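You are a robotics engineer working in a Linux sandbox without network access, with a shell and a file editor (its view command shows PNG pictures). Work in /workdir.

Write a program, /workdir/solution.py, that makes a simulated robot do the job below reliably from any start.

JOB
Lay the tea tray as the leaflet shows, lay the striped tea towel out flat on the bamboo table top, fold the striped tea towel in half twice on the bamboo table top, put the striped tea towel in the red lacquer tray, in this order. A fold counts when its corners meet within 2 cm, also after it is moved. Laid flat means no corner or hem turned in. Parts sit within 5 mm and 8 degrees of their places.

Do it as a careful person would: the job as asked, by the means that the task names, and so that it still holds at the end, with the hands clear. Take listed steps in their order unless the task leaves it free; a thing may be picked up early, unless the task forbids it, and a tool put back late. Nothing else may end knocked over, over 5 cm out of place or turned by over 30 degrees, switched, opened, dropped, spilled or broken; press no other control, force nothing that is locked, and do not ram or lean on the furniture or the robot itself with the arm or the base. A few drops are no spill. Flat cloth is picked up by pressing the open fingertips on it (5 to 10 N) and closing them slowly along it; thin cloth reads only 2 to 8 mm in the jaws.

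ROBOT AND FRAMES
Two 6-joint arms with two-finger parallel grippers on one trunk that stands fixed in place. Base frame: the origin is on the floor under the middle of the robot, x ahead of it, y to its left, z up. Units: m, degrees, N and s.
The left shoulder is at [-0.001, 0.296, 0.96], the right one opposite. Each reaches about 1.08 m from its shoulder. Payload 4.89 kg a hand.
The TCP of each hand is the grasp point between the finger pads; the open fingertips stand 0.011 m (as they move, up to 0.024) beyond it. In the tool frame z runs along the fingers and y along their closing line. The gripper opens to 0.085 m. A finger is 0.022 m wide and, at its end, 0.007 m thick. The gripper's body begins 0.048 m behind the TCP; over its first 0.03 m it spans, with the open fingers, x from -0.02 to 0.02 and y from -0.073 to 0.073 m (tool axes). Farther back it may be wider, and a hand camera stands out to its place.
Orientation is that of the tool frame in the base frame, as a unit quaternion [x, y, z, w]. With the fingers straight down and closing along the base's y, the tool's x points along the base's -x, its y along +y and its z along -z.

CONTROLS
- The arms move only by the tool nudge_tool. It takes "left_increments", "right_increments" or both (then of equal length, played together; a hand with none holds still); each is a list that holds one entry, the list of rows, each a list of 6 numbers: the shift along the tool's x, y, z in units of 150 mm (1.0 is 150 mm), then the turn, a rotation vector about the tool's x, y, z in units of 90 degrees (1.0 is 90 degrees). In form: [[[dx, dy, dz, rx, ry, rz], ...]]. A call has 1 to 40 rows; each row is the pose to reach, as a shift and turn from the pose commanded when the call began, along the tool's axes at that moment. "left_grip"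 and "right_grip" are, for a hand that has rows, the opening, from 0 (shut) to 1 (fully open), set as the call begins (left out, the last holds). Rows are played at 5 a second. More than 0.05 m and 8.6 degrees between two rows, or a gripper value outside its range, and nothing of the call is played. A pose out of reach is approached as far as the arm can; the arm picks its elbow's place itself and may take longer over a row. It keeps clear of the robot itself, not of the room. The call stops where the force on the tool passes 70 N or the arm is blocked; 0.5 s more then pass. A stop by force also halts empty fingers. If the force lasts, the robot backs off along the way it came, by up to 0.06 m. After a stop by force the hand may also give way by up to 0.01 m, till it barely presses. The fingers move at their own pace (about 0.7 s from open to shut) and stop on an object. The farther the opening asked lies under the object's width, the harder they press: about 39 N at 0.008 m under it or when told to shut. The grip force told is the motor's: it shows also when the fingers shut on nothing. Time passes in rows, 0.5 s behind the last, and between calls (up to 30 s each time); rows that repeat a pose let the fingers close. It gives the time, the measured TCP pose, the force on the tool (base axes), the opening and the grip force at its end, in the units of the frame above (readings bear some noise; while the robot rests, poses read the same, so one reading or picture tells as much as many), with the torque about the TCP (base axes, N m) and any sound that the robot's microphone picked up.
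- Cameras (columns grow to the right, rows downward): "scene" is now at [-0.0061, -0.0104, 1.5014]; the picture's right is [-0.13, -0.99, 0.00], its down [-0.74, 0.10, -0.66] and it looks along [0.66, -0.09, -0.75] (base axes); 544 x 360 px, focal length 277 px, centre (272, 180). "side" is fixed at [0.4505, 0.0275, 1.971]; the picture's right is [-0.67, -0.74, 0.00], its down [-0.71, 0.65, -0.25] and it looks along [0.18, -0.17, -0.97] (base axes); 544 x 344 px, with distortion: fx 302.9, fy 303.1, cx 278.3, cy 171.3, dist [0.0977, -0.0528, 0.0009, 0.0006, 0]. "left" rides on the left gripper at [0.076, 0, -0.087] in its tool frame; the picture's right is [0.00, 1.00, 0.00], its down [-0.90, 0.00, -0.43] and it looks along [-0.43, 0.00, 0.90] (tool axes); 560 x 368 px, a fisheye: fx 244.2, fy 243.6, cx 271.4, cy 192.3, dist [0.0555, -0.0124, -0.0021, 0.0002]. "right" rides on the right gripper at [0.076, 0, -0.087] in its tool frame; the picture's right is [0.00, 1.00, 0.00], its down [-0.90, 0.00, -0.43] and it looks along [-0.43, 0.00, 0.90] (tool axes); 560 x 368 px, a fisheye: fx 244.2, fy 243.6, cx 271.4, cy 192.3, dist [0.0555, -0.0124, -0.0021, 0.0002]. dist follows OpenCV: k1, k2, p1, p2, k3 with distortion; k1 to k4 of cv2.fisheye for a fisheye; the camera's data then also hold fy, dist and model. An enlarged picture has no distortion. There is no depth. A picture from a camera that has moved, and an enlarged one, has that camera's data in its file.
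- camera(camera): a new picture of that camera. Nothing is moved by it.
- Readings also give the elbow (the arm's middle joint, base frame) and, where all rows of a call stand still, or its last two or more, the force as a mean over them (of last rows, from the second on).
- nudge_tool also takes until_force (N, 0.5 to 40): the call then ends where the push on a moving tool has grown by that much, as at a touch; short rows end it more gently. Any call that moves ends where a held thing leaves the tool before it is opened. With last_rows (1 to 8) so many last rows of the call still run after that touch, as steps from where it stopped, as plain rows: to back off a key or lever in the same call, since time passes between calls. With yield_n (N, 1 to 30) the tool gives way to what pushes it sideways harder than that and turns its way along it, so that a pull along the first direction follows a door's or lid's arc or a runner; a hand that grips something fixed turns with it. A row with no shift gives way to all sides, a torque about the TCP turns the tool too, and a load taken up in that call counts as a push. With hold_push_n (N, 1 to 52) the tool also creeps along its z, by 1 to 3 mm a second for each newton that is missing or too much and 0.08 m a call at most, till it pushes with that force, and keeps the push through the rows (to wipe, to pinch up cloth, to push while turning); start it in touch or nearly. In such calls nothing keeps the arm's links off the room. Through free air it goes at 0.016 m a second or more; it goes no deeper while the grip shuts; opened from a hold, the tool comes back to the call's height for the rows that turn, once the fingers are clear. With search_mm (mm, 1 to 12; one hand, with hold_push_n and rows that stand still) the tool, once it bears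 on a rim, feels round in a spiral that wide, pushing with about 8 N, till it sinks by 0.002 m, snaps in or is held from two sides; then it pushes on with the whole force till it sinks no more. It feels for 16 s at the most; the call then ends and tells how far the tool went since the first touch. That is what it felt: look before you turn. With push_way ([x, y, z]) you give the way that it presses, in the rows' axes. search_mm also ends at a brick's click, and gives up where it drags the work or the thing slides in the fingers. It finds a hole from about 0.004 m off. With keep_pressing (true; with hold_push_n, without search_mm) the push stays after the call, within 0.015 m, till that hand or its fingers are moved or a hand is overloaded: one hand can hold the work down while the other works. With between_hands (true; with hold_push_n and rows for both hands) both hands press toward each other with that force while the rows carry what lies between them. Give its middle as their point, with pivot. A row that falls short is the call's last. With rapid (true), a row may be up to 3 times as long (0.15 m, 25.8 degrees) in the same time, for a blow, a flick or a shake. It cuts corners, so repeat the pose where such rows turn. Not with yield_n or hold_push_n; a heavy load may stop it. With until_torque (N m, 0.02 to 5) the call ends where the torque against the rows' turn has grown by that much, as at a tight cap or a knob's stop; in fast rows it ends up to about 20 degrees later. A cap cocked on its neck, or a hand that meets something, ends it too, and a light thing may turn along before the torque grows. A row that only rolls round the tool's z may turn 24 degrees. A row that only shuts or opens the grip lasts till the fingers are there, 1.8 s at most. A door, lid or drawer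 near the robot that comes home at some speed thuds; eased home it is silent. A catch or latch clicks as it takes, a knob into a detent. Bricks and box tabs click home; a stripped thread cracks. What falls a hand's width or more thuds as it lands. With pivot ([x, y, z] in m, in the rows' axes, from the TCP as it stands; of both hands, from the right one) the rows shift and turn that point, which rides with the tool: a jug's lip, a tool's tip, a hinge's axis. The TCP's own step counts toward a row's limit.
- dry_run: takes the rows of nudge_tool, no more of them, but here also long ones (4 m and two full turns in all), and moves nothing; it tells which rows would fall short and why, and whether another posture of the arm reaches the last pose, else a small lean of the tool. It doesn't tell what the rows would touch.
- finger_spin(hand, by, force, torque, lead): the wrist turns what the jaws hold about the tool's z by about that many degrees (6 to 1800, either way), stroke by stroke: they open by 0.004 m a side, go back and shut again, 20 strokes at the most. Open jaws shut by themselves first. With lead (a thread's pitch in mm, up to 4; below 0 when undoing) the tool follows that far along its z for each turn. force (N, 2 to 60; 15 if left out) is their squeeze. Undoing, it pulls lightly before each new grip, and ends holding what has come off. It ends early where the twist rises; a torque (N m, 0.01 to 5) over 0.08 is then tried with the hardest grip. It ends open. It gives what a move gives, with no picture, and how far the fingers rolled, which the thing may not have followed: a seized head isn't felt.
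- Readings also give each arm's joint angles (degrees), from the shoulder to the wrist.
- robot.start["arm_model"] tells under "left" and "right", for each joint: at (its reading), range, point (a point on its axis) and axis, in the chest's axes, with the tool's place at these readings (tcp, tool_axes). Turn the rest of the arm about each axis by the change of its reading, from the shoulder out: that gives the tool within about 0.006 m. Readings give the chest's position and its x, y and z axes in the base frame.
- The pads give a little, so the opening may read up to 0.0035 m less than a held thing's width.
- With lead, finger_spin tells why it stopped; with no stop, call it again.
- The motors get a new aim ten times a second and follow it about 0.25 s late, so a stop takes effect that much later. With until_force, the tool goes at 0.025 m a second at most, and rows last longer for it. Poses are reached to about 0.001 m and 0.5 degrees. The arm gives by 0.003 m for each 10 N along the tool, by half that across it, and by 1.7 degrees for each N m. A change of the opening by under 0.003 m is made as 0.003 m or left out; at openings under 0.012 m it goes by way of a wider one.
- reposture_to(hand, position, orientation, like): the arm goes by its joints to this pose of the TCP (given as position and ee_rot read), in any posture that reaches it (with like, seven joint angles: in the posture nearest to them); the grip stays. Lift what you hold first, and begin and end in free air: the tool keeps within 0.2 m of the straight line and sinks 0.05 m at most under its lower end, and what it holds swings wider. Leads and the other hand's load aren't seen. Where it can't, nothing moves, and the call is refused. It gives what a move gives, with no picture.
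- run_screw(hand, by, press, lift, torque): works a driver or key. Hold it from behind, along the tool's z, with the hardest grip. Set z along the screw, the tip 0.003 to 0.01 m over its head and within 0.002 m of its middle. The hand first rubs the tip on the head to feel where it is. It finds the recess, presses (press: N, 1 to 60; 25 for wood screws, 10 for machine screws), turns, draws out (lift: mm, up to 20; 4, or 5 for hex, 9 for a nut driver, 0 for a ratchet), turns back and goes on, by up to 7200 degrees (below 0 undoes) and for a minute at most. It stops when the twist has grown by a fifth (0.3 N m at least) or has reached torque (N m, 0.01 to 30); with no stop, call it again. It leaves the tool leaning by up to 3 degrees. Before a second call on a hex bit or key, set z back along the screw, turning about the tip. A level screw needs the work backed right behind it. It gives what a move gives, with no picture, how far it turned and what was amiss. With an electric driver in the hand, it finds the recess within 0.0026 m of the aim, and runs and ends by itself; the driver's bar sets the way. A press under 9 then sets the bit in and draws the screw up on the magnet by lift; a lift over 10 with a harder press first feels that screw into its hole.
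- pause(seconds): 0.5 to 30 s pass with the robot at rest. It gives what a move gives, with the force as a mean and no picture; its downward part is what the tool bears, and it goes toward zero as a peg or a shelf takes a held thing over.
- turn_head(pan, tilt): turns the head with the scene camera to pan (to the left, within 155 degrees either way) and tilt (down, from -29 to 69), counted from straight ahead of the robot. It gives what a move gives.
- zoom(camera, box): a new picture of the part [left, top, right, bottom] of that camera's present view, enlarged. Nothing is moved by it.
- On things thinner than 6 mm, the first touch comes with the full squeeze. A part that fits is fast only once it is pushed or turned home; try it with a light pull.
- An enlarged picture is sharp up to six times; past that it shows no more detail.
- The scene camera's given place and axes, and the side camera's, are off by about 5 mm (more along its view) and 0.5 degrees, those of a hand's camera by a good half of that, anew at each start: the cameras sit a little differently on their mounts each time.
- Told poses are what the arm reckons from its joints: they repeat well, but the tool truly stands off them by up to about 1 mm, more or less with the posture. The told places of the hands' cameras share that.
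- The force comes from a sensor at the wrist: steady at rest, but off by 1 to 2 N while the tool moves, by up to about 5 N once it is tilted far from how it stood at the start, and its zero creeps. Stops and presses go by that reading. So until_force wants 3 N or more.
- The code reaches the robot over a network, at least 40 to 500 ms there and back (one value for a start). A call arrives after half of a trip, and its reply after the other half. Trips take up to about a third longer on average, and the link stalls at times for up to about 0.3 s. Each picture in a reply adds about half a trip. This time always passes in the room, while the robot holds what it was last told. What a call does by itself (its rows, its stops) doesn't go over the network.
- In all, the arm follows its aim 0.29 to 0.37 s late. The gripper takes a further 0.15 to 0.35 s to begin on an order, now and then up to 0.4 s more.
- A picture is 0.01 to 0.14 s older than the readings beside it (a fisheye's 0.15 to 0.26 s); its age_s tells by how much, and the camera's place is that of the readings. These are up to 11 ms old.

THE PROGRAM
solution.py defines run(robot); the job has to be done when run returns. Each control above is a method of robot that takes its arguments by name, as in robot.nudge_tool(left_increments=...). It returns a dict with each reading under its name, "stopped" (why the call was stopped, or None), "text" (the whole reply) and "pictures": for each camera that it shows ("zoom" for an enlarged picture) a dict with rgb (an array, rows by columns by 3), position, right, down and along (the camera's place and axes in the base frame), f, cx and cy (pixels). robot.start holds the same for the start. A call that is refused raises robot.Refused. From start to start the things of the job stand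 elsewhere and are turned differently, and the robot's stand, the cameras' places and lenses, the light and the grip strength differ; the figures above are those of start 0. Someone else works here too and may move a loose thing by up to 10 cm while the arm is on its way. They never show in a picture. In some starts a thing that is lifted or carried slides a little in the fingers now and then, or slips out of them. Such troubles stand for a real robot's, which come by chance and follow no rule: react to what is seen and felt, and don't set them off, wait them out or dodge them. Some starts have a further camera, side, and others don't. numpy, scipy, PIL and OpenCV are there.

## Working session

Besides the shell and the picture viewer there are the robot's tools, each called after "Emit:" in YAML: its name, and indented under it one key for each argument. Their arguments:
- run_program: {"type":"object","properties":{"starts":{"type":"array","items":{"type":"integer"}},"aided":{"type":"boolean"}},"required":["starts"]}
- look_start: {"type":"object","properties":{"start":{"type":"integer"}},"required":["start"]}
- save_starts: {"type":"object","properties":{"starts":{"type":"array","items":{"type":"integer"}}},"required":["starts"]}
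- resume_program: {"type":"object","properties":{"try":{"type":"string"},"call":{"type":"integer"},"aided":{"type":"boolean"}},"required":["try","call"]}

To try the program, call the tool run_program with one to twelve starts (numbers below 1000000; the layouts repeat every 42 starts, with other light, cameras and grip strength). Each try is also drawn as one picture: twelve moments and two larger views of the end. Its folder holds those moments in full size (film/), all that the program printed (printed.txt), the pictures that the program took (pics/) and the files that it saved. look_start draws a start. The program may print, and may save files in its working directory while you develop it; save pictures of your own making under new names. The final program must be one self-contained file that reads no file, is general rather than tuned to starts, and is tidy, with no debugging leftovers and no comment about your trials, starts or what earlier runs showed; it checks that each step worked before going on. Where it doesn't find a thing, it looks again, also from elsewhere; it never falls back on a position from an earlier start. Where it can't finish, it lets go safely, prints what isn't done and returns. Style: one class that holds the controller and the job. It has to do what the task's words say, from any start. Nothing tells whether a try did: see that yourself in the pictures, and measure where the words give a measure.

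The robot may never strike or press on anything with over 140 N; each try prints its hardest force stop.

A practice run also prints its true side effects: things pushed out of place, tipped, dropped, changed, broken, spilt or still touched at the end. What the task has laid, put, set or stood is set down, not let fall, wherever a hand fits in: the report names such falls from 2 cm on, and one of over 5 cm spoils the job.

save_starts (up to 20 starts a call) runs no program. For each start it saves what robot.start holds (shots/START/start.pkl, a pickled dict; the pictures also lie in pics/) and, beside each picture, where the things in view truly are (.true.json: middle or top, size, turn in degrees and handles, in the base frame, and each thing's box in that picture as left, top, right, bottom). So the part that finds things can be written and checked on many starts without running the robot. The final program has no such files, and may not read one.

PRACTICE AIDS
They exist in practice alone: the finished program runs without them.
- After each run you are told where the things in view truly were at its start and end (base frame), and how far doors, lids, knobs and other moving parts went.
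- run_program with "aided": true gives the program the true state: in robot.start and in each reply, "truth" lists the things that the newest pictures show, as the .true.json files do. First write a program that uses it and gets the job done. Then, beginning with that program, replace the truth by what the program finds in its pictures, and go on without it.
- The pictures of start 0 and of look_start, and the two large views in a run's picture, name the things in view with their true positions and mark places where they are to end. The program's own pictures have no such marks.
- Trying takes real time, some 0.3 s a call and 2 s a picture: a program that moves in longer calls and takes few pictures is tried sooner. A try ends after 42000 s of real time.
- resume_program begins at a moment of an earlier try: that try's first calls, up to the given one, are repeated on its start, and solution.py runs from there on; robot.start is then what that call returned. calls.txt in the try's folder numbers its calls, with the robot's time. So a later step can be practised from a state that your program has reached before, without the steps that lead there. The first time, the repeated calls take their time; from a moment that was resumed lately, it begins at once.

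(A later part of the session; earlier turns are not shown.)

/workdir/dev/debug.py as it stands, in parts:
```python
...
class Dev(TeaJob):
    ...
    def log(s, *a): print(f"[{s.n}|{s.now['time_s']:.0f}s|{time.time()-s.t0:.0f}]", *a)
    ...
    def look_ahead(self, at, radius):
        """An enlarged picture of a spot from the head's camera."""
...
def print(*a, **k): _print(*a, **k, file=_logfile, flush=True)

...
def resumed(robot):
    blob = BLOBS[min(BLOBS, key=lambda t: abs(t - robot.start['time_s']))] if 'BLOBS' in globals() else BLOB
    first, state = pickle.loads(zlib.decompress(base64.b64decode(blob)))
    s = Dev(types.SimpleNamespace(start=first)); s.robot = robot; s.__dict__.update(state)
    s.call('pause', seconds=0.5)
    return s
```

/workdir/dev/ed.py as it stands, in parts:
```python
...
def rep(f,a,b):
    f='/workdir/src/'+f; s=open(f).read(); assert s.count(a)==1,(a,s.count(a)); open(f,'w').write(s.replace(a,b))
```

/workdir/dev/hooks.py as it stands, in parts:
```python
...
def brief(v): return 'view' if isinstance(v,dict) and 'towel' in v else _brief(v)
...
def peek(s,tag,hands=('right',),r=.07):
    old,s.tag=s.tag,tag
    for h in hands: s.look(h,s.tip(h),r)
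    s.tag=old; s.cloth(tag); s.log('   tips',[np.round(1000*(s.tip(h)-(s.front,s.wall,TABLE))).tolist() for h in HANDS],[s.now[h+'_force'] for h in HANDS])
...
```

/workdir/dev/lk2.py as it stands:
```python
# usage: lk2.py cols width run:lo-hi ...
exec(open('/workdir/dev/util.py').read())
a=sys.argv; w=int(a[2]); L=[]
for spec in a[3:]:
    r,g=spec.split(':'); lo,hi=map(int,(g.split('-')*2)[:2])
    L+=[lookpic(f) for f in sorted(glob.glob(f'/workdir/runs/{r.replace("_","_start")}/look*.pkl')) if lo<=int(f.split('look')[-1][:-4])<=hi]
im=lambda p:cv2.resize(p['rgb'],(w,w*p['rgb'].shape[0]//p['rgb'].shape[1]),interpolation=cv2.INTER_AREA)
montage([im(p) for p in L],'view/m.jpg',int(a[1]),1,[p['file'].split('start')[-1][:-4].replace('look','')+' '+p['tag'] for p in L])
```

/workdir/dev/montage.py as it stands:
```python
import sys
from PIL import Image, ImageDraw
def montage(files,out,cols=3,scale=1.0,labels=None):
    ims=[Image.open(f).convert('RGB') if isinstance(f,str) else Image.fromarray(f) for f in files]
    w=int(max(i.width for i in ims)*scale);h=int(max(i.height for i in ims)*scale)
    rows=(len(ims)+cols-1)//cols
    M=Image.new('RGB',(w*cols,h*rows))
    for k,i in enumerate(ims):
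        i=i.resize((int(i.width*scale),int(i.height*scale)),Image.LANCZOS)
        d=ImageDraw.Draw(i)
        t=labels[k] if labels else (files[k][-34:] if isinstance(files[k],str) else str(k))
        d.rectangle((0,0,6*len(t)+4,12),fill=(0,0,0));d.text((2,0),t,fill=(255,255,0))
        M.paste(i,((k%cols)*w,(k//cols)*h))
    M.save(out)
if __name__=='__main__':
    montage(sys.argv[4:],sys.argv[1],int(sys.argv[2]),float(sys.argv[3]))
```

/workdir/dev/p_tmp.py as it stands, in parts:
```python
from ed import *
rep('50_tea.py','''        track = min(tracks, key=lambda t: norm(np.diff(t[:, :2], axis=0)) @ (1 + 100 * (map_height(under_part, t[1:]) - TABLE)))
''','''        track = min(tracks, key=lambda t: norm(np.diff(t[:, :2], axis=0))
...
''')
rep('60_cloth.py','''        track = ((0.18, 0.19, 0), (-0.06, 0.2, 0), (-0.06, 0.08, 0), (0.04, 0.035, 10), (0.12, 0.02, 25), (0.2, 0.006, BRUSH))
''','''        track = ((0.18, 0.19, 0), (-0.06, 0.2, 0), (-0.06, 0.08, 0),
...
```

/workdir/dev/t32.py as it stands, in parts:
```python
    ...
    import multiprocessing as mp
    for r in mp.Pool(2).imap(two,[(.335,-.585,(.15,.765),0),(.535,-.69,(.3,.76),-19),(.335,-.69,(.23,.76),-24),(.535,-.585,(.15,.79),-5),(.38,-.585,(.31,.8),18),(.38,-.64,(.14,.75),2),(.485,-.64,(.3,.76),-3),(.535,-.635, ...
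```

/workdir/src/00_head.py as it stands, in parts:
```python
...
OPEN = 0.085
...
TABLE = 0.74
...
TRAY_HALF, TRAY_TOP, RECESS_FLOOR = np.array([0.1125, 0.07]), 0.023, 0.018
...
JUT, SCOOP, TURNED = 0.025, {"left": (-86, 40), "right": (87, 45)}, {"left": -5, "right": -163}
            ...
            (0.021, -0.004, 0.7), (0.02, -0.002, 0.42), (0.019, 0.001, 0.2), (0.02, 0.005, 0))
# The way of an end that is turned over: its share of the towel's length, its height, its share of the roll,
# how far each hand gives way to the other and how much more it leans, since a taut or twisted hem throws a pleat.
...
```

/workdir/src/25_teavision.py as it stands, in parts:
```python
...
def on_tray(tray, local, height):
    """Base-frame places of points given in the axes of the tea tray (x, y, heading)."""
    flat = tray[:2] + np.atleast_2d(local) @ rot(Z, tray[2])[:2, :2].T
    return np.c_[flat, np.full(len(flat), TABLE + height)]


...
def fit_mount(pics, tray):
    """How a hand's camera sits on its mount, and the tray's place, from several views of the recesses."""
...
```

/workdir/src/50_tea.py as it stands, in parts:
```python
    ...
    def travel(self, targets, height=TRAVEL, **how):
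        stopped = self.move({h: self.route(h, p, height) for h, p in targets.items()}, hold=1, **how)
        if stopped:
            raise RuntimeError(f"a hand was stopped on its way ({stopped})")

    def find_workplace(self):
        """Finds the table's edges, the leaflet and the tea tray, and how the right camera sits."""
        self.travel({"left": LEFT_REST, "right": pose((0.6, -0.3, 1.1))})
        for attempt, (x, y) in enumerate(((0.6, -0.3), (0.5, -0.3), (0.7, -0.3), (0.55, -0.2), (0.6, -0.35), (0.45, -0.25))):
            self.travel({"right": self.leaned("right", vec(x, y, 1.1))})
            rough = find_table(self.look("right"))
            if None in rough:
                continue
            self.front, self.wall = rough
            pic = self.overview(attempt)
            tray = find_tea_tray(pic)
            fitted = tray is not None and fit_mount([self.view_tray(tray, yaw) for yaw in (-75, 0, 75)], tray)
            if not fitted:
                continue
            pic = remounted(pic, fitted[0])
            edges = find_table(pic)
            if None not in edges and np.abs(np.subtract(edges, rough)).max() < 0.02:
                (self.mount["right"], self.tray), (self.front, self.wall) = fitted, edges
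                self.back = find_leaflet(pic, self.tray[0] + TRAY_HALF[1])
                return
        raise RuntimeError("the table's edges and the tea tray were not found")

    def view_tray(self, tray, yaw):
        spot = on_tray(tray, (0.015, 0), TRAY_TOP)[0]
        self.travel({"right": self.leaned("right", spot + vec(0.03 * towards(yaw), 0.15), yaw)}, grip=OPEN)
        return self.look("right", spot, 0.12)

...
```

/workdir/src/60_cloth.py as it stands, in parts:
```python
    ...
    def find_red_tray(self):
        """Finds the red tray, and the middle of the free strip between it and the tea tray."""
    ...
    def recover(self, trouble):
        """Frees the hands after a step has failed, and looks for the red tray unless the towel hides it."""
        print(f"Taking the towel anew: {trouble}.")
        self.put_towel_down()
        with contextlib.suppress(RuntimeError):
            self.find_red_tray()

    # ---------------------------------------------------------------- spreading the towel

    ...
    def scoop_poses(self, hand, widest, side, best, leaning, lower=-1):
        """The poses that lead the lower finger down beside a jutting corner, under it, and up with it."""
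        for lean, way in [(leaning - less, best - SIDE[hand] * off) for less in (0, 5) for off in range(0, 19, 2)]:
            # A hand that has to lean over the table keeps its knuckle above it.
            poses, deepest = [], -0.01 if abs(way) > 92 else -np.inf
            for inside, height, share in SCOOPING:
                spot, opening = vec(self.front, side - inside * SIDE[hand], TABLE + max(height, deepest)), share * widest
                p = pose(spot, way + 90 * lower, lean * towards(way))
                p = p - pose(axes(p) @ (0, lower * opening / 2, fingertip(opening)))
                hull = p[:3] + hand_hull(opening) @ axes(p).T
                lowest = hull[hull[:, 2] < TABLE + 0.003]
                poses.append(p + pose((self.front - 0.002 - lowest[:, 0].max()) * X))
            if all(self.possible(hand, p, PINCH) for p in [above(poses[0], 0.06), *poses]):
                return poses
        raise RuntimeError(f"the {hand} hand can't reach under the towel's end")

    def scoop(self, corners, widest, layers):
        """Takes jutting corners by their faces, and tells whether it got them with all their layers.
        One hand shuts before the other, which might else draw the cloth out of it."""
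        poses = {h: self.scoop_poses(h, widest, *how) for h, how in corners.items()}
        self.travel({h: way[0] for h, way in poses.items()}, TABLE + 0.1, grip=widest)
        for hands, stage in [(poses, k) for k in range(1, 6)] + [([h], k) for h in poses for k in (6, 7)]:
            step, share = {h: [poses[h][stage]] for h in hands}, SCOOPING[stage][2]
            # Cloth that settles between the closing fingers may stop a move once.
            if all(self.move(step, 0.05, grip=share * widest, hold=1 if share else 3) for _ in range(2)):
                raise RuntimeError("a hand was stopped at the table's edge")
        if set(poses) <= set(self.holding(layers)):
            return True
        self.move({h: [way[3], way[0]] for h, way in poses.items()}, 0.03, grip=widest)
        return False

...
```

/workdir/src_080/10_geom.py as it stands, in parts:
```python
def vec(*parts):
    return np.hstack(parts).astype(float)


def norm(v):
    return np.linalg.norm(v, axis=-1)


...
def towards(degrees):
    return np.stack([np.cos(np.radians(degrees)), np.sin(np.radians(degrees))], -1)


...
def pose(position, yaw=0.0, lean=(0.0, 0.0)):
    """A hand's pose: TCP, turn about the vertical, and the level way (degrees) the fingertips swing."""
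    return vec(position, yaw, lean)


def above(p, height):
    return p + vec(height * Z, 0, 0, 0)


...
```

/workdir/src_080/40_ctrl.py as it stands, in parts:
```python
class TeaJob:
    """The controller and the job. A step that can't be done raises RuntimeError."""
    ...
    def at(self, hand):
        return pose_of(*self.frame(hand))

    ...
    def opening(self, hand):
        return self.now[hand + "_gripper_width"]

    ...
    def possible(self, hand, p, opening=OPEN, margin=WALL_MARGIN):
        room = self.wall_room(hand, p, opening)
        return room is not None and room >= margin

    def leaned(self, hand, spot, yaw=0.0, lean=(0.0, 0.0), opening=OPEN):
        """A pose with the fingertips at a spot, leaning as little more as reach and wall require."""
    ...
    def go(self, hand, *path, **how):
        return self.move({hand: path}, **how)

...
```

Emit:
run_program:
  starts: [33,86,300,378,531,405,339,551]
  aided: true

```text
start 33: the program ran to its end; ended at 131 s after 51 calls; force stops 0; side effects: none; picture: runs/091_start33/film.png
truly, at the start (base frame, m): clay teapot middle [0.575, -0.417, 0.767], turned -96.0 degrees; teapot lid middle [0.528, -0.527, 0.754], turned -13.0 degrees; small tea cup middle [0.513, -0.237, 0.756], turned 57.0 degrees; small tea cup middle [0.489, -0.426, 0.756], turned -74.0 degrees; small tea cup middle [0.483, -0.349, 0.756], turned 67.0 degrees; striped tea towel middle [0.67, -0.127, 0.762], its own corners [[0.662, -0.013, 0.741], [0.631, -0.125, 0.742], [0.685, -0.248, 0.741], [0.766, -0.053, 0.768]], 22% lying open; bamboo table top top [0.784, -0.12, 0.74], turned -90.0 degrees; towel tray top [0.705, 0.169, 0.744], turned -99.0 degrees; red lacquer tray middle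 [0.705, 0.169, 0.749], turned -99.0 degrees
truly, at the end (base frame, m): clay teapot middle [0.575, -0.417, 0.767], turned -96.0 degrees; teapot lid middle [0.528, -0.527, 0.754], turned -13.0 degrees; small tea cup middle [0.513, -0.237, 0.756], turned 57.0 degrees; small tea cup middle [0.489, -0.426, 0.756], turned -74.0 degrees; small tea cup middle [0.483, -0.349, 0.756], turned 67.0 degrees; striped tea towel middle [0.67, -0.127, 0.762], its own corners [[0.662, -0.013, 0.741], [0.631, -0.125, 0.742], [0.685, -0.248, 0.741], [0.766, -0.053, 0.768]], 22% lying open; bamboo table top top [0.784, -0.12, 0.74], turned -90.0 degrees; towel tray top [0.705, 0.169, 0.744], turned -99.0 degrees; tea tray middle [0.734, -0.435, 0.751], turned -90.0 degrees; red lacquer tray middle [0.705, 0.169, 0.749], turned -99.0 degrees

start 86: the program ran to its end; ended at 135 s after 51 calls; force stops 0; side effects: none; picture: runs/091_start86/film.png
truly, at the start (base frame, m): clay teapot middle [0.604, -0.493, 0.767], turned -87.0 degrees; teapot lid middle [0.5, -0.543, 0.754], turned -34.0 degrees; small tea cup middle [0.503, -0.316, 0.756], turned -95.0 degrees; small tea cup middle [0.572, -0.366, 0.756], turned -180.0 degrees; small tea cup middle [0.616, -0.247, 0.756], turned -159.0 degrees; striped tea towel middle [0.78, -0.132, 0.759], its own corners [[0.768, -0.011, 0.741], [0.74, -0.129, 0.742], [0.78, -0.25, 0.741], [0.836, -0.078, 0.76]], 22% lying open; bamboo table top top [0.784, -0.12, 0.74], turned -90.0 degrees; towel tray top [0.639, 0.199, 0.744], turned -103.0 degrees; red lacquer tray middle [0.639, 0.199, 0.749], turned -103.0 degrees; tea tray middle [0.734, -0.435, 0.751], turned -90.0 degrees
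truly, at the end (base frame, m): clay teapot middle [0.604, -0.493, 0.767], turned -87.0 degrees; teapot lid middle [0.5, -0.543, 0.754], turned -34.0 degrees; small tea cup middle [0.503, -0.316, 0.756], turned -95.0 degrees; small tea cup middle [0.572, -0.366, 0.756], turned -180.0 degrees; small tea cup middle [0.616, -0.247, 0.756], turned -159.0 degrees; striped tea towel middle [0.78, -0.132, 0.759], its own corners [[0.768, -0.011, 0.741], [0.74, -0.129, 0.742], [0.78, -0.25, 0.741], [0.836, -0.078, 0.76]], 22% lying open; bamboo table top top [0.784, -0.12, 0.74], turned -90.0 degrees; towel tray top [0.639, 0.199, 0.744], turned -103.0 degrees; red lacquer tray middle [0.639, 0.199, 0.749], turned -103.0 degrees; tea tray middle [0.734, -0.435, 0.751], turned -90.0 degrees

start 300: the program ran to its end; ended at 145 s after 51 calls; force stops 0; side effects: none; picture: runs/091_start300/film.png
truly, at the start (base frame, m): clay teapot middle [0.687, -0.609, 0.767], turned 62.0 degrees; teapot lid middle [0.559, -0.62, 0.754], turned -34.0 degrees; small tea cup middle [0.581, -0.49, 0.756], turned -111.0 degrees; small tea cup middle [0.666, -0.449, 0.756], turned 121.0 degrees; small tea cup middle [0.772, -0.358, 0.756], turned 86.0 degrees; striped tea towel middle [0.81, -0.229, 0.762], its own corners [[0.774, -0.117, 0.741], [0.774, -0.245, 0.741], [0.854, -0.331, 0.741], [0.926, -0.161, 0.751]], 25% lying open; bamboo table top top [0.884, -0.22, 0.74], turned -90.0 degrees; towel tray top [0.725, 0.075, 0.744], turned -86.0 degrees; red lacquer tray middle [0.725, 0.075, 0.749], turned -86.0 degrees
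truly, at the end (base frame, m): clay teapot middle [0.687, -0.609, 0.767], turned 62.0 degrees; teapot lid middle [0.559, -0.62, 0.754], turned -34.0 degrees; small tea cup middle [0.581, -0.49, 0.756], turned -111.0 degrees; small tea cup middle [0.666, -0.449, 0.756], turned 121.0 degrees; small tea cup middle [0.772, -0.358, 0.756], turned 86.0 degrees; striped tea towel middle [0.81, -0.229, 0.762], its own corners [[0.774, -0.117, 0.741], [0.774, -0.245, 0.741], [0.854, -0.331, 0.741], [0.926, -0.161, 0.751]], 25% lying open; bamboo table top top [0.884, -0.22, 0.74], turned -90.0 degrees; towel tray top [0.725, 0.075, 0.744], turned -86.0 degrees; red lacquer tray middle [0.725, 0.075, 0.749], turned -86.0 degrees; tea tray middle [0.834, -0.535, 0.751], turned -90.0 degrees

start 378: the program ran to its end; ended at 152 s after 51 calls; force stops 0; side effects: none; picture: runs/091_start378/film.png
truly, at the start (base frame, m): clay teapot middle [0.616, -0.485, 0.767], turned -85.0 degrees; teapot lid middle [0.533, -0.399, 0.754], turned -167.0 degrees; small tea cup middle [0.576, -0.161, 0.756], turned -163.0 degrees; small tea cup middle [0.538, -0.29, 0.756], turned 76.0 degrees; small tea cup middle [0.773, -0.27, 0.756], turned 49.0 degrees; striped tea towel middle [0.71, -0.041, 0.76], its own corners [[0.745, 0.074, 0.741], [0.672, -0.015, 0.742], [0.694, -0.167, 0.741], [0.753, 0.017, 0.758]], 23% lying open; bamboo table top top [0.834, -0.12, 0.74], turned -90.0 degrees; towel tray top [0.635, 0.181, 0.744], turned -89.0 degrees; red lacquer tray middle [0.635, 0.181, 0.749], turned -89.0 degrees
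truly, at the end (base frame, m): clay teapot middle [0.616, -0.485, 0.767], turned -85.0 degrees; teapot lid middle [0.533, -0.399, 0.754], turned -167.0 degrees; small tea cup middle [0.576, -0.161, 0.756], turned -163.0 degrees; small tea cup middle [0.538, -0.29, 0.756], turned 76.0 degrees; small tea cup middle [0.773, -0.27, 0.756], turned 49.0 degrees; striped tea towel middle [0.71, -0.041, 0.76], its own corners [[0.745, 0.074, 0.741], [0.672, -0.015, 0.742], [0.694, -0.167, 0.741], [0.753, 0.017, 0.758]], 23% lying open; bamboo table top top [0.834, -0.12, 0.74], turned -90.0 degrees; towel tray top [0.635, 0.181, 0.744], turned -89.0 degrees; red lacquer tray middle [0.635, 0.181, 0.749], turned -89.0 degrees; tea tray middle [0.784, -0.435, 0.751], turned -90.0 degrees

start 531: the program ran to its end; ended at 132 s after 51 calls; force stops 0; side effects: none; picture: runs/091_start531/film.png
truly, at the start (base frame, m): clay teapot middle [0.587, -0.589, 0.767], turned -121.0 degrees; teapot lid middle [0.465, -0.662, 0.754], turned -166.0 degrees; small tea cup middle [0.48, -0.55, 0.756], turned 99.0 degrees; small tea cup middle [0.543, -0.259, 0.756], turned 128.0 degrees; small tea cup middle [0.591, -0.427, 0.756], turned 79.0 degrees; striped tea towel middle [0.683, -0.184, 0.76], its own corners [[0.679, -0.062, 0.741], [0.641, -0.175, 0.741], [0.681, -0.297, 0.741], [0.739, -0.103, 0.761]], 25% lying open; bamboo table top top [0.784, -0.22, 0.74], turned -90.0 degrees; towel tray top [0.666, 0.101, 0.744], turned -99.0 degrees; red lacquer tray middle [0.666, 0.101, 0.749], turned -99.0 degrees
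truly, at the end (base frame, m): clay teapot middle [0.587, -0.589, 0.767], turned -121.0 degrees; teapot lid middle [0.465, -0.662, 0.754], turned -166.0 degrees; small tea cup middle [0.48, -0.55, 0.756], turned 99.0 degrees; small tea cup middle [0.543, -0.259, 0.756], turned 128.0 degrees; small tea cup middle [0.591, -0.427, 0.756], turned 79.0 degrees; striped tea towel middle [0.683, -0.184, 0.76], its own corners [[0.679, -0.062, 0.741], [0.641, -0.175, 0.741], [0.681, -0.297, 0.741], [0.739, -0.103, 0.761]], 25% lying open; bamboo table top top [0.784, -0.22, 0.74], turned -90.0 degrees; towel tray top [0.666, 0.101, 0.744], turned -99.0 degrees; red lacquer tray middle [0.666, 0.101, 0.749], turned -99.0 degrees; tea tray middle [0.734, -0.535, 0.751], turned -90.0 degrees

start 405: the program ran to its end; ended at 142 s after 51 calls; force stops 0; side effects: none; picture: runs/091_start405/film.png
truly, at the start (base frame, m): clay teapot middle [0.587, -0.589, 0.767], turned -121.0 degrees; teapot lid middle [0.465, -0.662, 0.754], turned -166.0 degrees; small tea cup middle [0.48, -0.55, 0.756], turned 99.0 degrees; small tea cup middle [0.543, -0.259, 0.756], turned 128.0 degrees; small tea cup middle [0.591, -0.427, 0.756], turned 79.0 degrees; striped tea towel middle [0.683, -0.184, 0.76], its own corners [[0.679, -0.062, 0.741], [0.641, -0.175, 0.741], [0.681, -0.297, 0.741], [0.739, -0.103, 0.761]], 25% lying open; bamboo table top top [0.784, -0.22, 0.74], turned -90.0 degrees; towel tray top [0.666, 0.101, 0.744], turned -99.0 degrees; red lacquer tray middle [0.666, 0.101, 0.749], turned -99.0 degrees
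truly, at the end (base frame, m): clay teapot middle [0.587, -0.589, 0.767], turned -121.0 degrees; teapot lid middle [0.465, -0.662, 0.754], turned -166.0 degrees; small tea cup middle [0.48, -0.55, 0.756], turned 99.0 degrees; small tea cup middle [0.543, -0.259, 0.756], turned 128.0 degrees; small tea cup middle [0.591, -0.427, 0.756], turned 79.0 degrees; striped tea towel middle [0.683, -0.184, 0.76], its own corners [[0.679, -0.062, 0.741], [0.641, -0.175, 0.741], [0.681, -0.297, 0.741], [0.739, -0.103, 0.761]], 25% lying open; bamboo table top top [0.784, -0.22, 0.74], turned -90.0 degrees; towel tray top [0.666, 0.101, 0.744], turned -99.0 degrees; red lacquer tray middle [0.666, 0.101, 0.749], turned -99.0 degrees; tea tray middle [0.734, -0.535, 0.751], turned -90.0 degrees

start 339: the program ran to its end; ended at 130 s after 51 calls; force stops 0; side effects: none; picture: runs/091_start339/film.png
truly, at the start (base frame, m): clay teapot middle [0.504, -0.56, 0.767], turned -89.0 degrees; teapot lid middle [0.438, -0.346, 0.754], turned 131.0 degrees; small tea cup middle [0.512, -0.445, 0.756], turned 67.0 degrees; small tea cup middle [0.432, -0.44, 0.756], turned -9.0 degrees; small tea cup middle [0.501, -0.226, 0.756], turned 33.0 degrees; striped tea towel middle [0.705, -0.121, 0.763], its own corners [[0.72, -0.003, 0.741], [0.67, -0.123, 0.741], [0.677, -0.247, 0.741], [0.837, -0.104, 0.741]], 26% lying open; bamboo table top top [0.734, -0.17, 0.74], turned -90.0 degrees; towel tray top [0.545, 0.129, 0.744], turned -88.0 degrees; red lacquer tray middle [0.545, 0.129, 0.749], turned -88.0 degrees; tea tray middle [0.684, -0.485, 0.751], turned -90.0 degrees
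truly, at the end (base frame, m): clay teapot middle [0.504, -0.56, 0.767], turned -89.0 degrees; teapot lid middle [0.438, -0.346, 0.754], turned 131.0 degrees; small tea cup middle [0.512, -0.445, 0.756], turned 67.0 degrees; small tea cup middle [0.432, -0.44, 0.756], turned -9.0 degrees; small tea cup middle [0.501, -0.226, 0.756], turned 33.0 degrees; striped tea towel middle [0.705, -0.121, 0.763], its own corners [[0.72, -0.003, 0.741], [0.67, -0.123, 0.741], [0.677, -0.247, 0.741], [0.837, -0.104, 0.741]], 26% lying open; bamboo table top top [0.734, -0.17, 0.74], turned -90.0 degrees; towel tray top [0.545, 0.129, 0.744], turned -88.0 degrees; red lacquer tray middle [0.545, 0.129, 0.749], turned -88.0 degrees; tea tray middle [0.684, -0.485, 0.751], turned -90.0 degrees

start 551: the program ran to its end; ended at 163 s after 51 calls; force stops 0; side effects: none; picture: runs/091_start551/film.png
truly, at the start (base frame, m): clay teapot middle [0.679, -0.547, 0.767], turned 61.0 degrees; teapot lid middle [0.572, -0.613, 0.754], turned 145.0 degrees; small tea cup middle [0.552, -0.524, 0.756], turned 69.0 degrees; small tea cup middle [0.609, -0.358, 0.756], turned 66.0 degrees; small tea cup middle [0.712, -0.301, 0.756], turned 77.0 degrees; striped tea towel middle [0.787, -0.189, 0.76], its own corners [[0.755, -0.068, 0.741], [0.753, -0.191, 0.741], [0.815, -0.295, 0.741], [0.907, -0.181, 0.741]], 24% lying open; bamboo table top top [0.884, -0.22, 0.74], turned -90.0 degrees; towel tray top [0.781, 0.077, 0.744], turned -109.0 degrees; red lacquer tray middle [0.781, 0.077, 0.749], turned -109.0 degrees; tea tray middle [0.834, -0.535, 0.751], turned -90.0 degrees
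truly, at the end (base frame, m): clay teapot middle [0.679, -0.547, 0.767], turned 61.0 degrees; teapot lid middle [0.572, -0.613, 0.754], turned 145.0 degrees; small tea cup middle [0.552, -0.524, 0.756], turned 69.0 degrees; small tea cup middle [0.609, -0.358, 0.756], turned 66.0 degrees; small tea cup middle [0.712, -0.301, 0.756], turned 77.0 degrees; striped tea towel middle [0.787, -0.189, 0.76], its own corners [[0.755, -0.068, 0.741], [0.753, -0.191, 0.741], [0.815, -0.295, 0.741], [0.907, -0.181, 0.741]], 24% lying open; bamboo table top top [0.884, -0.22, 0.74], turned -90.0 degrees; towel tray top [0.781, 0.077, 0.744], turned -109.0 degrees; red lacquer tray middle [0.781, 0.077, 0.749], turned -109.0 degrees; tea tray middle [0.834, -0.535, 0.751], turned -90.0 degrees
```

```bash
cd /workdir && for d in runs/091_*; do echo $d; grep -h "FRONT\|CLEAR\|Trace\|Error" $d/log.txt | sed 's/np.float64//g' | cut -c1-330; done
```

```text
runs/091_start300
[15|26s|21] FRONT -3.0
[25|60s|40] CLEAR tray [45.0, 28.2843, -28.2843] [(1, (10.9), (0.9), True, [1.8, 1.2, -0.5]), (2, (11.4), (0.7), True, [1.6, 0.9, -0.4]), (3, (6.1), (0.6), True, [1.8, 1.3, -0.2])]
[37|100s|63] CLEAR foldL [-176.0, 2.7903, -39.9026] [(1, (8.3), (0.3), True, [0.3, 1.0, 0.4]), (2, (8.4), (0.6), True, [0.7, 0.6, 0.2]), (3, (5.4), (0.8), True, [0.7, 0.5, 0.3])]
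[49|140s|84] CLEAR foldR [-3.0, 2.3551, 44.9383] [(1, (8.2), (0.7), True, [-2.7, 0.3, 1.0]), (2, (8.0), (0.6), True, [-3.0, -0.4, 1.0]), (3, (5.3), (0.8), True, [-3.3, -0.1, 1.3])]
runs/091_start33
[15|26s|20] FRONT 3.0
[25|54s|36] CLEAR tray [45.0, 28.2843, -28.2843] [(1, (4.3), (0.5), True, [-1.0, -1.2, 0.9]), (2, (4.0), (1.0), True, [-1.1, -1.4, 0.2]), (3, (-0.1), (0.6), True, [-1.1, -1.0, 0.3])]
[37|90s|57] CLEAR foldL [-176.0, 2.7903, -39.9026] [(1, (2.4), (0.7), True, [-1.4, -0.8, 0.0]), (2, (2.4), (0.3), True, [-1.5, -0.4, 0.0]), (3, (-0.8), (0.3), True, [-1.8, -0.3, -0.8])]
[49|125s|76] CLEAR foldR [-3.0, 2.3551, 44.9383] [(1, (2.4), (0.8), True, [-1.7, 0.1, 0.8]), (2, (2.3), (0.3), True, [-1.2, -0.3, 1.2]), (3, (-0.4), (0.4), True, [-1.8, -0.8, 0.4])]
runs/091_start339
[15|26s|19] FRONT 1.0
[25|53s|36] CLEAR tray [33.0, 21.7856, -33.5468] [(1, (4.9), (0.9), True, [0.3, -1.1, -1.4]), (2, (4.9), (0.2), True, [0.0, -0.9, -1.3]), (3, (1.9), (0.4), True, [0.0, -1.5, -1.6])]
[37|89s|56] CLEAR foldL [-176.0, 2.7903, -39.9026] [(1, (4.2), (0.5), True, [-0.8, -0.4, 0.5]), (2, (4.3), (0.7), True, [-1.1, -0.6, -0.1]), (3, (1.3), (0.6), True, [-0.7, -0.4, 0.3])]
[49|125s|77] CLEAR foldR [-3.0, 2.3551, 44.9383] [(1, (4.3), (0.3), True, [0.8, -3.5, -1.0]), (2, (4.6), (0.2), True, [-1.1, -4.2, -0.2]), (3, (1.1), (0.3), True, [-0.5, -3.5, -1.2])]
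runs/091_start378
[15|26s|20] FRONT -5.0
[25|62s|41] CLEAR tray [45.0, 28.2843, -28.2843] [(1, (12.3), (0.4), True, [-3.7, 0.5, 0.7]), (2, (12.1), (0.8), True, [-3.5, 1.0, 0.7]), (3, (8.1), (0.3), True, [-3.4, 1.0, 1.1])]
[37|105s|65] CLEAR foldL [-176.0, 2.7903, -39.9026] [(1, (10.8), (0.7), True, [-2.8, 1.1, 0.4]), (2, (10.6), (0.2), True, [-2.6, 1.2, 0.5]), (3, (7.4), (0.4), True, [-4.0, 1.2, 0.0])]
[49|147s|88] CLEAR foldR [-3.0, 2.3551, 44.9383] [(1, (10.0), (0.6), True, [-3.7, 1.5, -0.1]), (2, (9.7), (0.3), True, [-4.0, 1.8, 0.0]), (3, (6.8), (0.6), True, [-3.7, 1.6, -0.4])]
runs/091_start405
[15|27s|20] FRONT -1.0
[25|58s|39] CLEAR tray [45.0, 28.2843, -28.2843] [(1, (8.3), (0.3), True, [0.7, -0.8, -1.3]), (2, (8.5), (0.3), True, [0.2, -1.2, -1.1]), (3, (3.9), (0.5), True, [0.3, -1.8, -1.1])]
[37|98s|61] CLEAR foldL [-176.0, 2.7903, -39.9026] [(1, (6.3), (0.4), True, [-0.2, 0.4, 0.9]), (2, (6.4), (0.7), True, [0.6, 0.3, 0.8]), (3, (3.2), (0.5), True, [0.1, 0.0, 0.5])]
[49|137s|82] CLEAR foldR [-3.0, 2.3551, 44.9383] [(1, (6.3), (0.4), True, [2.9, 2.7, -1.1]), (2, (6.2), (0.8), True, [2.8, 2.8, -1.1]), (3, (3.3), (0.9), True, [2.5, 2.6, -1.1])]
runs/091_start531
[15|27s|21] FRONT 3.0
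[25|55s|37] CLEAR tray [45.0, 28.2843, -28.2843] [(1, (4.3), (0.9), True, [-0.4, 0.1, -0.6]), (2, (3.8), (0.6), True, [-0.1, 0.3, -0.3]), (3, (0.0), (0.5), True, [-0.8, 0.1, -0.4])]
[37|92s|58] CLEAR foldL [-176.0, 2.7903, -39.9026] [(1, (2.4), (0.5), True, [-0.9, 0.4, -0.7]), (2, (2.4), (0.5), True, [-1.1, 0.8, -1.1]), (3, (-0.6), (0.4), True, [-1.2, 0.3, -0.6])]
[49|127s|77] CLEAR foldR [-3.0, 2.3551, 44.9383] [(1, (2.5), (0.7), True, [-0.5, -0.6, 1.2]), (2, (2.5), (0.9), True, [0.1, -0.2, 1.3]), (3, (-0.6), (0.3), True, [-0.2, -0.4, 1.0])]
runs/091_start551
[15|34s|24] FRONT -1.0
[25|70s|45] CLEAR tray [45.0, 28.2843, -28.2843] [(1, (8.1), (0.5), True, [-2.5, 0.2, 0.6]), (2, (8.0), (0.3), True, [-2.7, 0.4, -0.2]), (3, (4.0), (0.7), True, [-3.2, 0.6, 0.3])]
[37|113s|70] CLEAR foldL [-176.0, 2.7903, -39.9026] [(1, (6.3), (0.6), True, [-1.8, 0.3, 0.1]), (2, (6.2), (0.6), True, [-2.0, 0.3, 0.6]), (3, (3.4), (0.5), True, [-2.2, -0.2, 0.5])]
[49|157s|93] CLEAR foldR [-3.0, 2.3551, 44.9383] [(1, (6.1), (0.5), True, [0.6, 0.6, 0.7]), (2, (6.4), (0.3), True, [-0.6, 0.6, 0.8]), (3, (3.1), (1.2), True, [-0.4, 0.7, 0.5])]
runs/091_start86
[15|28s|20] FRONT 3.0
[25|56s|37] CLEAR tray [45.0, 28.2843, -28.2843] [(1, (4.7), (0.5), True, [-1.7, 1.0, 0.2]), (2, (4.9), (0.9), True, [-2.3, 1.2, 0.3]), (3, (0.0), (0.9), True, [-1.9, 1.0, 0.2])]
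[37|94s|59] CLEAR foldL [-176.0, 2.7903, -39.9026] [(1, (2.8), (0.5), True, [-1.5, 1.4, 0.2]), (2, (2.7), (0.9), True, [-1.4, 1.4, 0.3]), (3, (-0.3), (0.3), True, [-1.8, 1.2, 0.6])]
[49|130s|80] CLEAR foldR [-3.0, 2.3551, 44.9383] [(1, (2.5), (0.4), True, [-0.2, 0.4, 0.6]), (2, (2.7), (0.4), True, [-1.2, 0.5, 1.2]), (3, (-0.3), (0.9), True, [-0.5, 0.3, 0.7])]
```

```bash
cd /workdir && python3 - <<'EOF'
exec(open('dev/ed.py').read())
rep('50_tea.py','''            fitted = tray is not None and fit_mount([self.view_tray(tray, yaw) for yaw in (-75, 0, 75)], tray)
''','''            views = ((0, 0.35), (-75, 0.15), (0, 0.15), (75, 0.15))
            fitted = tray is not None and fit_mount([self.view_tray(tray, *view) for view in views], tray)
''')
rep('50_tea.py','''    def view_tray(self, tray, yaw):
        spot = on_tray(tray, (0.015, 0), TRAY_TOP)[0]
        self.travel({"right": self.leaned("right", spot + vec(0.03 * towards(yaw), 0.15), yaw)}, grip=OPEN)''','''    def view_tray(self, tray, yaw, height=0.15):
        spot = on_tray(tray, (0.015, 0), TRAY_TOP)[0]
        self.travel({"right": self.leaned("right", spot + vec(0.03 * towards(yaw), height), yaw)}, grip=OPEN)''')
EOF
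cat > dev/e39.py <<'EOF'
def run(robot):
    global S
    try:
        s=S=resumed(robot); s.log('lane',s.lane,s.wall,brief(s.at('left')),s.now['left_force'])
        goal=vec(0.4452, -0.0763, 0.7429, 45.0, 28.2843, -28.2843); a=s.at('left')
        peek(s,'top',['left'],.06); s.look_ahead(vec(s.front,-.06,TABLE),.1)
        for k in np.linspace(0,1,9)[1:]:
            r=s.go('left',a+k*(goal-a),speed=.012,hold=2,until_force=10)
            s.log(k,r,brief(1000*(s.at('left')-a-k*(goal-a))[:3]),s.now['left_force'],s.now['left_wrist_torque'],s.opening('left'))
            if r or k in (.5,1): peek(s,'down',['left'],.06); s.look_ahead(vec(s.front,-.06,TABLE),.1)
            if r: break
        s.log('END')
    except Exception: print(traceback.format_exc())
EOF
sh dev/mk.sh dev/e39.py; python3 dev/blobs.py 089_33:292
```

```text
(no output)
```

Emit:
resume_program:
  try: "089_start33"
  call: 292
  aided: true

```text
start 33: the program ran to its end; ended at 680 s after 7 calls; force stops 0; side effects: tea towel is still touched; picture: runs/092_start33/film.png
truly, at the start (base frame, m): clay teapot middle [0.575, -0.417, 0.767], turned -96.0 degrees; teapot lid middle [0.528, -0.527, 0.754], turned -13.0 degrees; small tea cup middle [0.513, -0.237, 0.756], turned 57.0 degrees; small tea cup middle [0.489, -0.426, 0.756], turned -74.0 degrees; small tea cup middle [0.483, -0.349, 0.756], turned 67.0 degrees; striped tea towel middle [0.67, -0.127, 0.762], its own corners [[0.662, -0.013, 0.741], [0.631, -0.125, 0.742], [0.685, -0.248, 0.741], [0.766, -0.053, 0.768]], 22% lying open; bamboo table top top [0.784, -0.12, 0.74], turned -90.0 degrees; towel tray top [0.705, 0.169, 0.744], turned -99.0 degrees; red lacquer tray middle [0.705, 0.169,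 0.749], turned -99.0 degrees
truly, at the end (base frame, m): clay teapot middle [0.735, -0.494, 0.785], turned -90.0 degrees; teapot lid middle [0.736, -0.495, 0.82], turned -13.0 degrees; small tea cup middle [0.7, -0.355, 0.774], turned 57.0 degrees; small tea cup middle [0.76, -0.387, 0.774], turned -74.0 degrees; small tea cup middle [0.701, -0.418, 0.774], turned 67.0 degrees; striped tea towel middle [0.497, -0.14, 0.744], its own corners [[0.422, -0.069, 0.731], [0.417, -0.076, 0.738], [0.413, -0.066, 0.736], [0.413, -0.067, 0.738]], 26% lying open; bamboo table top top [0.784, -0.12, 0.74], turned -90.0 degrees; towel tray top [0.705, 0.169, 0.744], turned -99.0 degrees; red lacquer tray middle [0.705, 0.169, 0.749], turned -99.0 degrees; tea tray middle [0.734, -0.435, 0.751], turned -90.0 degrees
```

```bash
cd /workdir && cut -c1-250 runs/092_start33/log.txt; ls runs/092_start33; python3 dev/lk2.py 2 640 092_33:290-310
```

```text
[293|676s|1] lane -0.1387089593822698 -0.589 [0.4452, -0.0755, 0.7753, 45.2772, 28.1606, -28.0343] [-2.5, -0.6, 3.6]
[294|676s|2] TOWEL top [[-15, 520, -9], [-20, 513, -2], [-24, 524, -4], [-24, 522, -1]] 0.26 0.764 [0.086, 0.0853]
[294|676s|2]    tips [[13.0, 509.0, 27.0], [50.0, 190.0, 261.0]] [[-2.5, -0.6, 3.6], [-0.3, 0.5, -0.6]]
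[296|678s|6] 0.125 None [-0.9, 0.6, 0.65] [-4.6, 3.8, 6.3] [0.51, 0.24, 0.16] 0.0865
[297|680s|11] 0.25 stopped in row 6 (left hand): the force on the tool changed by as much as was asked; the commanded pose now lies on the row's line, as far along as the tool got [-1.5, 0.8, 3.2] [-0.3, -2.0, 2.8] [0.26, 0.05, 0.13] 0.086
[298|680s|12] TOWEL down [[-15, 520, -9], [-20, 513, -2], [-24, 523, -4], [-24, 522, -2]] 0.26 0.764 [0.086, 0.0853]
[298|680s|12]    tips [[12.0, 509.0, 22.0], [50.0, 190.0, 261.0]] [[-0.3, -2.0, 2.8], [-0.1, -0.1, -0.4]]
[299|680s|13] END
calls.txt
film
film.png
log.txt
look294.pkl
look295.pkl
look298.pkl
look299.pkl
pics
printed.txt
solution.py
```

View /workdir/view/m.jpg

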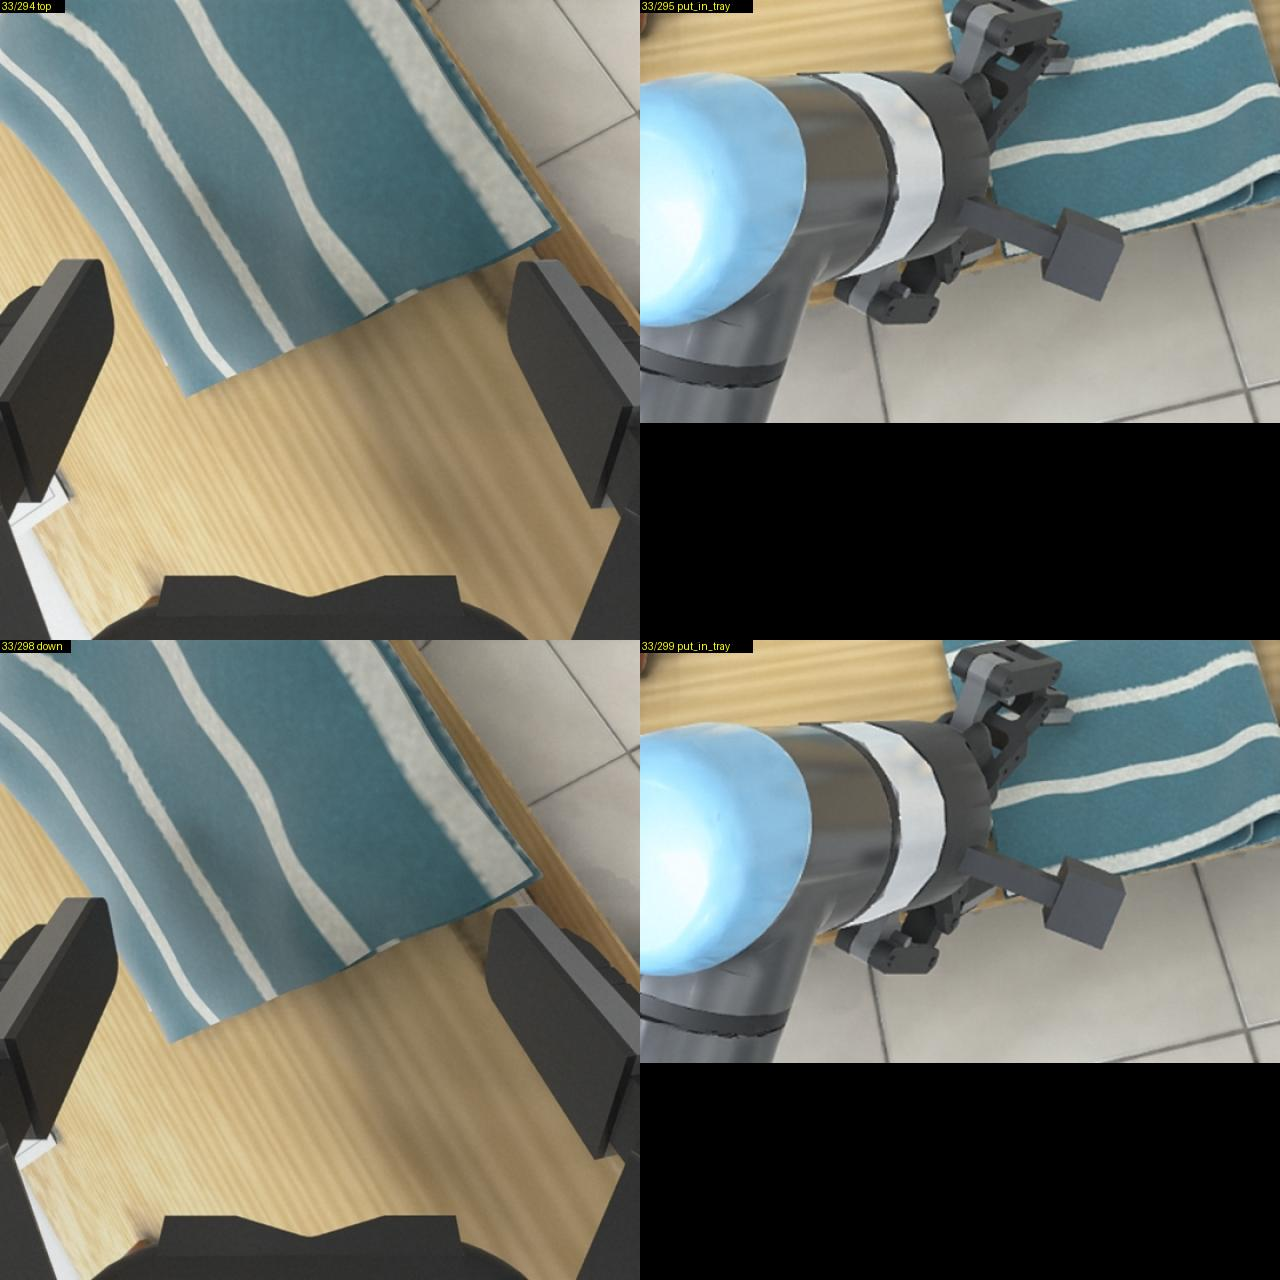

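```bash
cd /workdir && python3 - <<'EOF'
exec(open('dev/ed.py').read())
rep('60_cloth.py','''    def scoop(self, corners, widest, layers):''','''    def feel_edge(self):
        """Corrects the place of the table's front edge by a light touch, since the fingers must pass close by it."""
        beside = self.scoop_poses("right", OPEN, self.lane - 0.11, *SCOOP["right"])[3]
        self.travel({"right": beside - pose(0.008 * X)}, TABLE + 0.1, grip=OPEN)
        touched = self.go("right", beside + pose(0.012 * X), speed=0.004, until_force=3.5)
        error = (self.at("right") - beside)[0] - EDGE_GAP
        self.go("right", beside - pose(0.008 * X), speed=0.05)
        if touched and abs(error) < 0.007:
            self.front += error

    def scoop(self, corners, widest, layers):''')
rep('60_cloth.py','''poses.append(p + pose((self.front - 0.002 - lowest[:, 0].max()) * X))''','''poses.append(p + pose((self.front - EDGE_GAP - lowest[:, 0].max()) * X))''')
rep('60_cloth.py','''        self.find_red_tray()
        for lying in''','''        self.find_red_tray()
        self.feel_edge()
        for lying in''')
rep('00_head.py','''# The way of an end that is turned over''','''EDGE_GAP = 0.002
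# The way of an end that is turned over''')
EOF
cat dev/e34.py; cat dev/f5.py
```

```text
LIMIT=3600
_call=Dev.call
def call(s,name,**kw):
    before={h:(brief(s.at(h)),s.joints(h).round().tolist()) for h in HANDS}
    r=_call(s,name,**kw)
    if 'passed its limit' in (r.get('stopped') or ''): s.log('SPIKE',s.tag,{k:v for k,v in kw.items() if 'incr' not in k},before)
    return r
Dev.call=call
trace('seeming_jut')
def run(robot):
    global S
    s=S=Dev(robot)
    try:
        s.work(); s.log('END')
    except Exception: print(traceback.format_exc())
# compact story of each run
import re,sys,glob,ast,numpy as np
for d in sorted(glob.glob(f'/workdir/runs/{sys.argv[1]}_start*'),key=lambda d:int(d.split('start')[1])):
    out=[]; n=0; k=None
    for l in open(d+'/log.txt'):
        m=re.match(r'\[(\d+)\|\d+s\|(\d+)\] (.*)',l)
        if m: n,t,x=int(m[1]),int(m[2]),m[3]
        else: x=l
        for a,b in (('lay_doubled','D'),('draw_over_edge','O'),('lay_flat','F'),('stroke_out','s'),('put_towel_down','p')):
            if x.startswith(a): out.append(b)
        if x.startswith('lay_tea_tray'): out.append(f'TEA@{n}')
        if x.startswith('TOWEL check'):
            k=int(x[11]); C=np.array(ast.literal_eval(re.search(r'\[\[.*\]\]',x)[0])); i={0:0,1:1,2:5}[k]
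            e3,e2=(np.sort(np.linalg.norm((C[:,None]-C)[...,:j],axis=-1)[np.triu_indices(4,1)])[i] for j in (3,2))
        if x.startswith('SHEET'):
            ok='True' in x[:12]
            if k==0 and ok: out.append(f'flat@{n}')
            if k: out.append(f"{'hq'[k-1]}{e3:.0f}"+(f'/{e2:.0f}' if e3>16 else '')+('' if ok else 'X'))
        if x.startswith('Taking'): out.append(f'[{n}: {x[23:60].strip()}]')
        if x.startswith('STOP') and 'held thing' not in x: out.append(f'[STOP {n} {x[5:90]}]')
        if x.startswith('END'): out.append(f'**END@{n} {t}s**\n     ')
        if re.match(r'\w+Error|Stopped',x): out.append(x.strip()[:80])
    print(d.split('start')[1]+':',*out)
```

```bash
cd /workdir && cat > dev/t108.py <<'EOF'
exec(open('/workdir/dev/util.py').read())
import types,collections
exec(''.join(open(f).read() for f in sorted(glob.glob('/workdir/src/[4-6]*.py'))))
seen=collections.Counter()
for d in sorted(glob.glob('runs/0[6-8]*_start*')):
    S=sorted(glob.glob(d+'/state*.pkl'))
    if not S: continue
    st=pickle.load(open(S[0],'rb'))
    if st.get('lane') is None: continue
    s=TeaJob.__new__(TeaJob); s.__dict__.update(st)
    try:
        p=s.scoop_poses('right',OPEN,s.lane-.11,*SCOOP['right'])[3]
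        ok=all(s.possible('right',above(p,h)-pose(.008*X),OPEN) for h in (0,.05,.1))
        seen[round(s.front*20)/20,round(s.wall*20)/20,round(p[3]),round(norm(p[4:])),ok]+=1
    except RuntimeError: seen[round(s.front*20)/20,round(s.wall*20)/20,'no']+=1
for k in sorted(seen,key=str): print(k,seen[k])
EOF
python3 dev/t108.py
```

```text
(0.35, -0.7, 3, 45, False) 3
(0.4, -0.6, -3, 45, True) 2
(0.4, -0.65, -3, 45, True) 11
(0.45, -0.6, -3, 45, True) 47
(0.45, -0.65, -3, 45, True) 2
(0.45, -0.7, -3, 45, True) 7
(0.5, -0.6, -3, 45, True) 3
(0.5, -0.65, -3, 45, True) 6
(0.55, -0.65, -3, 45, True) 5
(0.55, -0.7, -3, 45, True) 10
```

```bash
cd /workdir && sed -i 's/^    try:$/    for off in (-.11,-.06,0,.05):/; s/s.lane-.11/s.lane+off/; s/^    except.*$//; s/seen\[round(s.front\*20)\/20,round(s.wall\*20)\/20,round(p\[3\])/seen[off,round(s.front*20)\/20,round(s.wall*20)\/20,round(p[3])/; s/,ok\]+=1/,ok,round(s.wall_room("right",p-pose(.008*X)) or -1,2),round(s.posture("right",p)[2]\/5)*5]+=1/' dev/t108.py && python3 dev/t108.py | grep "0.35,\|0.4,\|0.55,"
```

```text
(-0.06, 0.35, -0.7, 7, 45, False, -1, 160) 2
(-0.06, 0.35, -0.7, 9, 45, False, -1, 160) 1
(-0.06, 0.4, -0.6, -3, 45, True, np.float64(0.09), 155) 2
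(-0.06, 0.4, -0.65, -3, 45, True, np.float64(0.1), 155) 2
(-0.06, 0.4, -0.65, -3, 45, True, np.float64(0.11), 155) 4
(-0.06, 0.4, -0.65, -3, 45, True, np.float64(0.12), 155) 5
(-0.06, 0.55, -0.65, -3, 45, True, np.float64(0.1), 130) 2
(-0.06, 0.55, -0.65, -3, 45, True, np.float64(0.11), 130) 3
(-0.06, 0.55, -0.7, -3, 45, True, np.float64(0.11), 130) 7
(-0.06, 0.55, -0.7, -3, 45, True, np.float64(0.12), 130) 2
(-0.06, 0.55, -0.7, -3, 45, True, np.float64(0.12), 135) 1
(-0.11, 0.35, -0.7, 3, 45, False, -1, 160) 3
(-0.11, 0.4, -0.6, -3, 45, True, np.float64(0.06), 155) 2
(-0.11, 0.4, -0.65, -3, 45, True, np.float64(0.08), 155) 4
(-0.11, 0.4, -0.65, -3, 45, True, np.float64(0.09), 155) 7
(-0.11, 0.55, -0.65, -3, 45, True, np.float64(0.06), 130) 1
(-0.11, 0.55, -0.65, -3, 45, True, np.float64(0.07), 130) 4
(-0.11, 0.55, -0.7, -3, 45, True, np.float64(0.07), 130) 5
(-0.11, 0.55, -0.7, -3, 45, True, np.float64(0.08), 130) 5
(0, 0.35, -0.7, 9, 45, False, -1, 160) 3
(0, 0.4, -0.6, -3, 45, True, np.float64(0.13), 150) 2
(0, 0.4, -0.65, -3, 45, True, np.float64(0.13), 155) 4
(0, 0.4, -0.65, -3, 45, True, np.float64(0.14), 150) 2
(0, 0.4, -0.65, -3, 45, True, np.float64(0.15), 150) 4
(0, 0.4, -0.65, -3, 45, True, np.float64(0.15), 155) 1
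(0, 0.55, -0.65, -3, 45, True, np.float64(0.14), 130) 1
(0, 0.55, -0.65, -3, 45, True, np.float64(0.15), 130) 4
(0, 0.55, -0.7, -3, 45, True, np.float64(0.15), 130) 5
(0, 0.55, -0.7, -3, 45, True, np.float64(0.16), 130) 5
(0.05, 0.35, -0.7, 7, 45, True, np.float64(0.19), 155) 2
(0.05, 0.35, -0.7, 9, 45, True, np.float64(0.19), 155) 1
(0.05, 0.4, -0.6, -3, 45, True, np.float64(0.17), 145) 2
(0.05, 0.4, -0.65, -3, 45, True, np.float64(0.16), 150) 2
(0.05, 0.4, -0.65, -3, 45, True, np.float64(0.17), 150) 2
(0.05, 0.4, -0.65, -3, 45, True, np.float64(0.18), 150) 4
(0.05, 0.4, -0.65, -3, 45, True, np.float64(0.19), 150) 3
(0.05, 0.55, -0.65, -3, 45, True, np.float64(0.17), 125) 2
(0.05, 0.55, -0.65, -3, 45, True, np.float64(0.17), 130) 1
(0.05, 0.55, -0.65, -3, 45, True, np.float64(0.18), 125) 2
(0.05, 0.55, -0.7, -3, 45, True, np.float64(0.19), 130) 8
(0.05, 0.55, -0.7, -3, 45, True, np.float64(0.2), 130) 2
```

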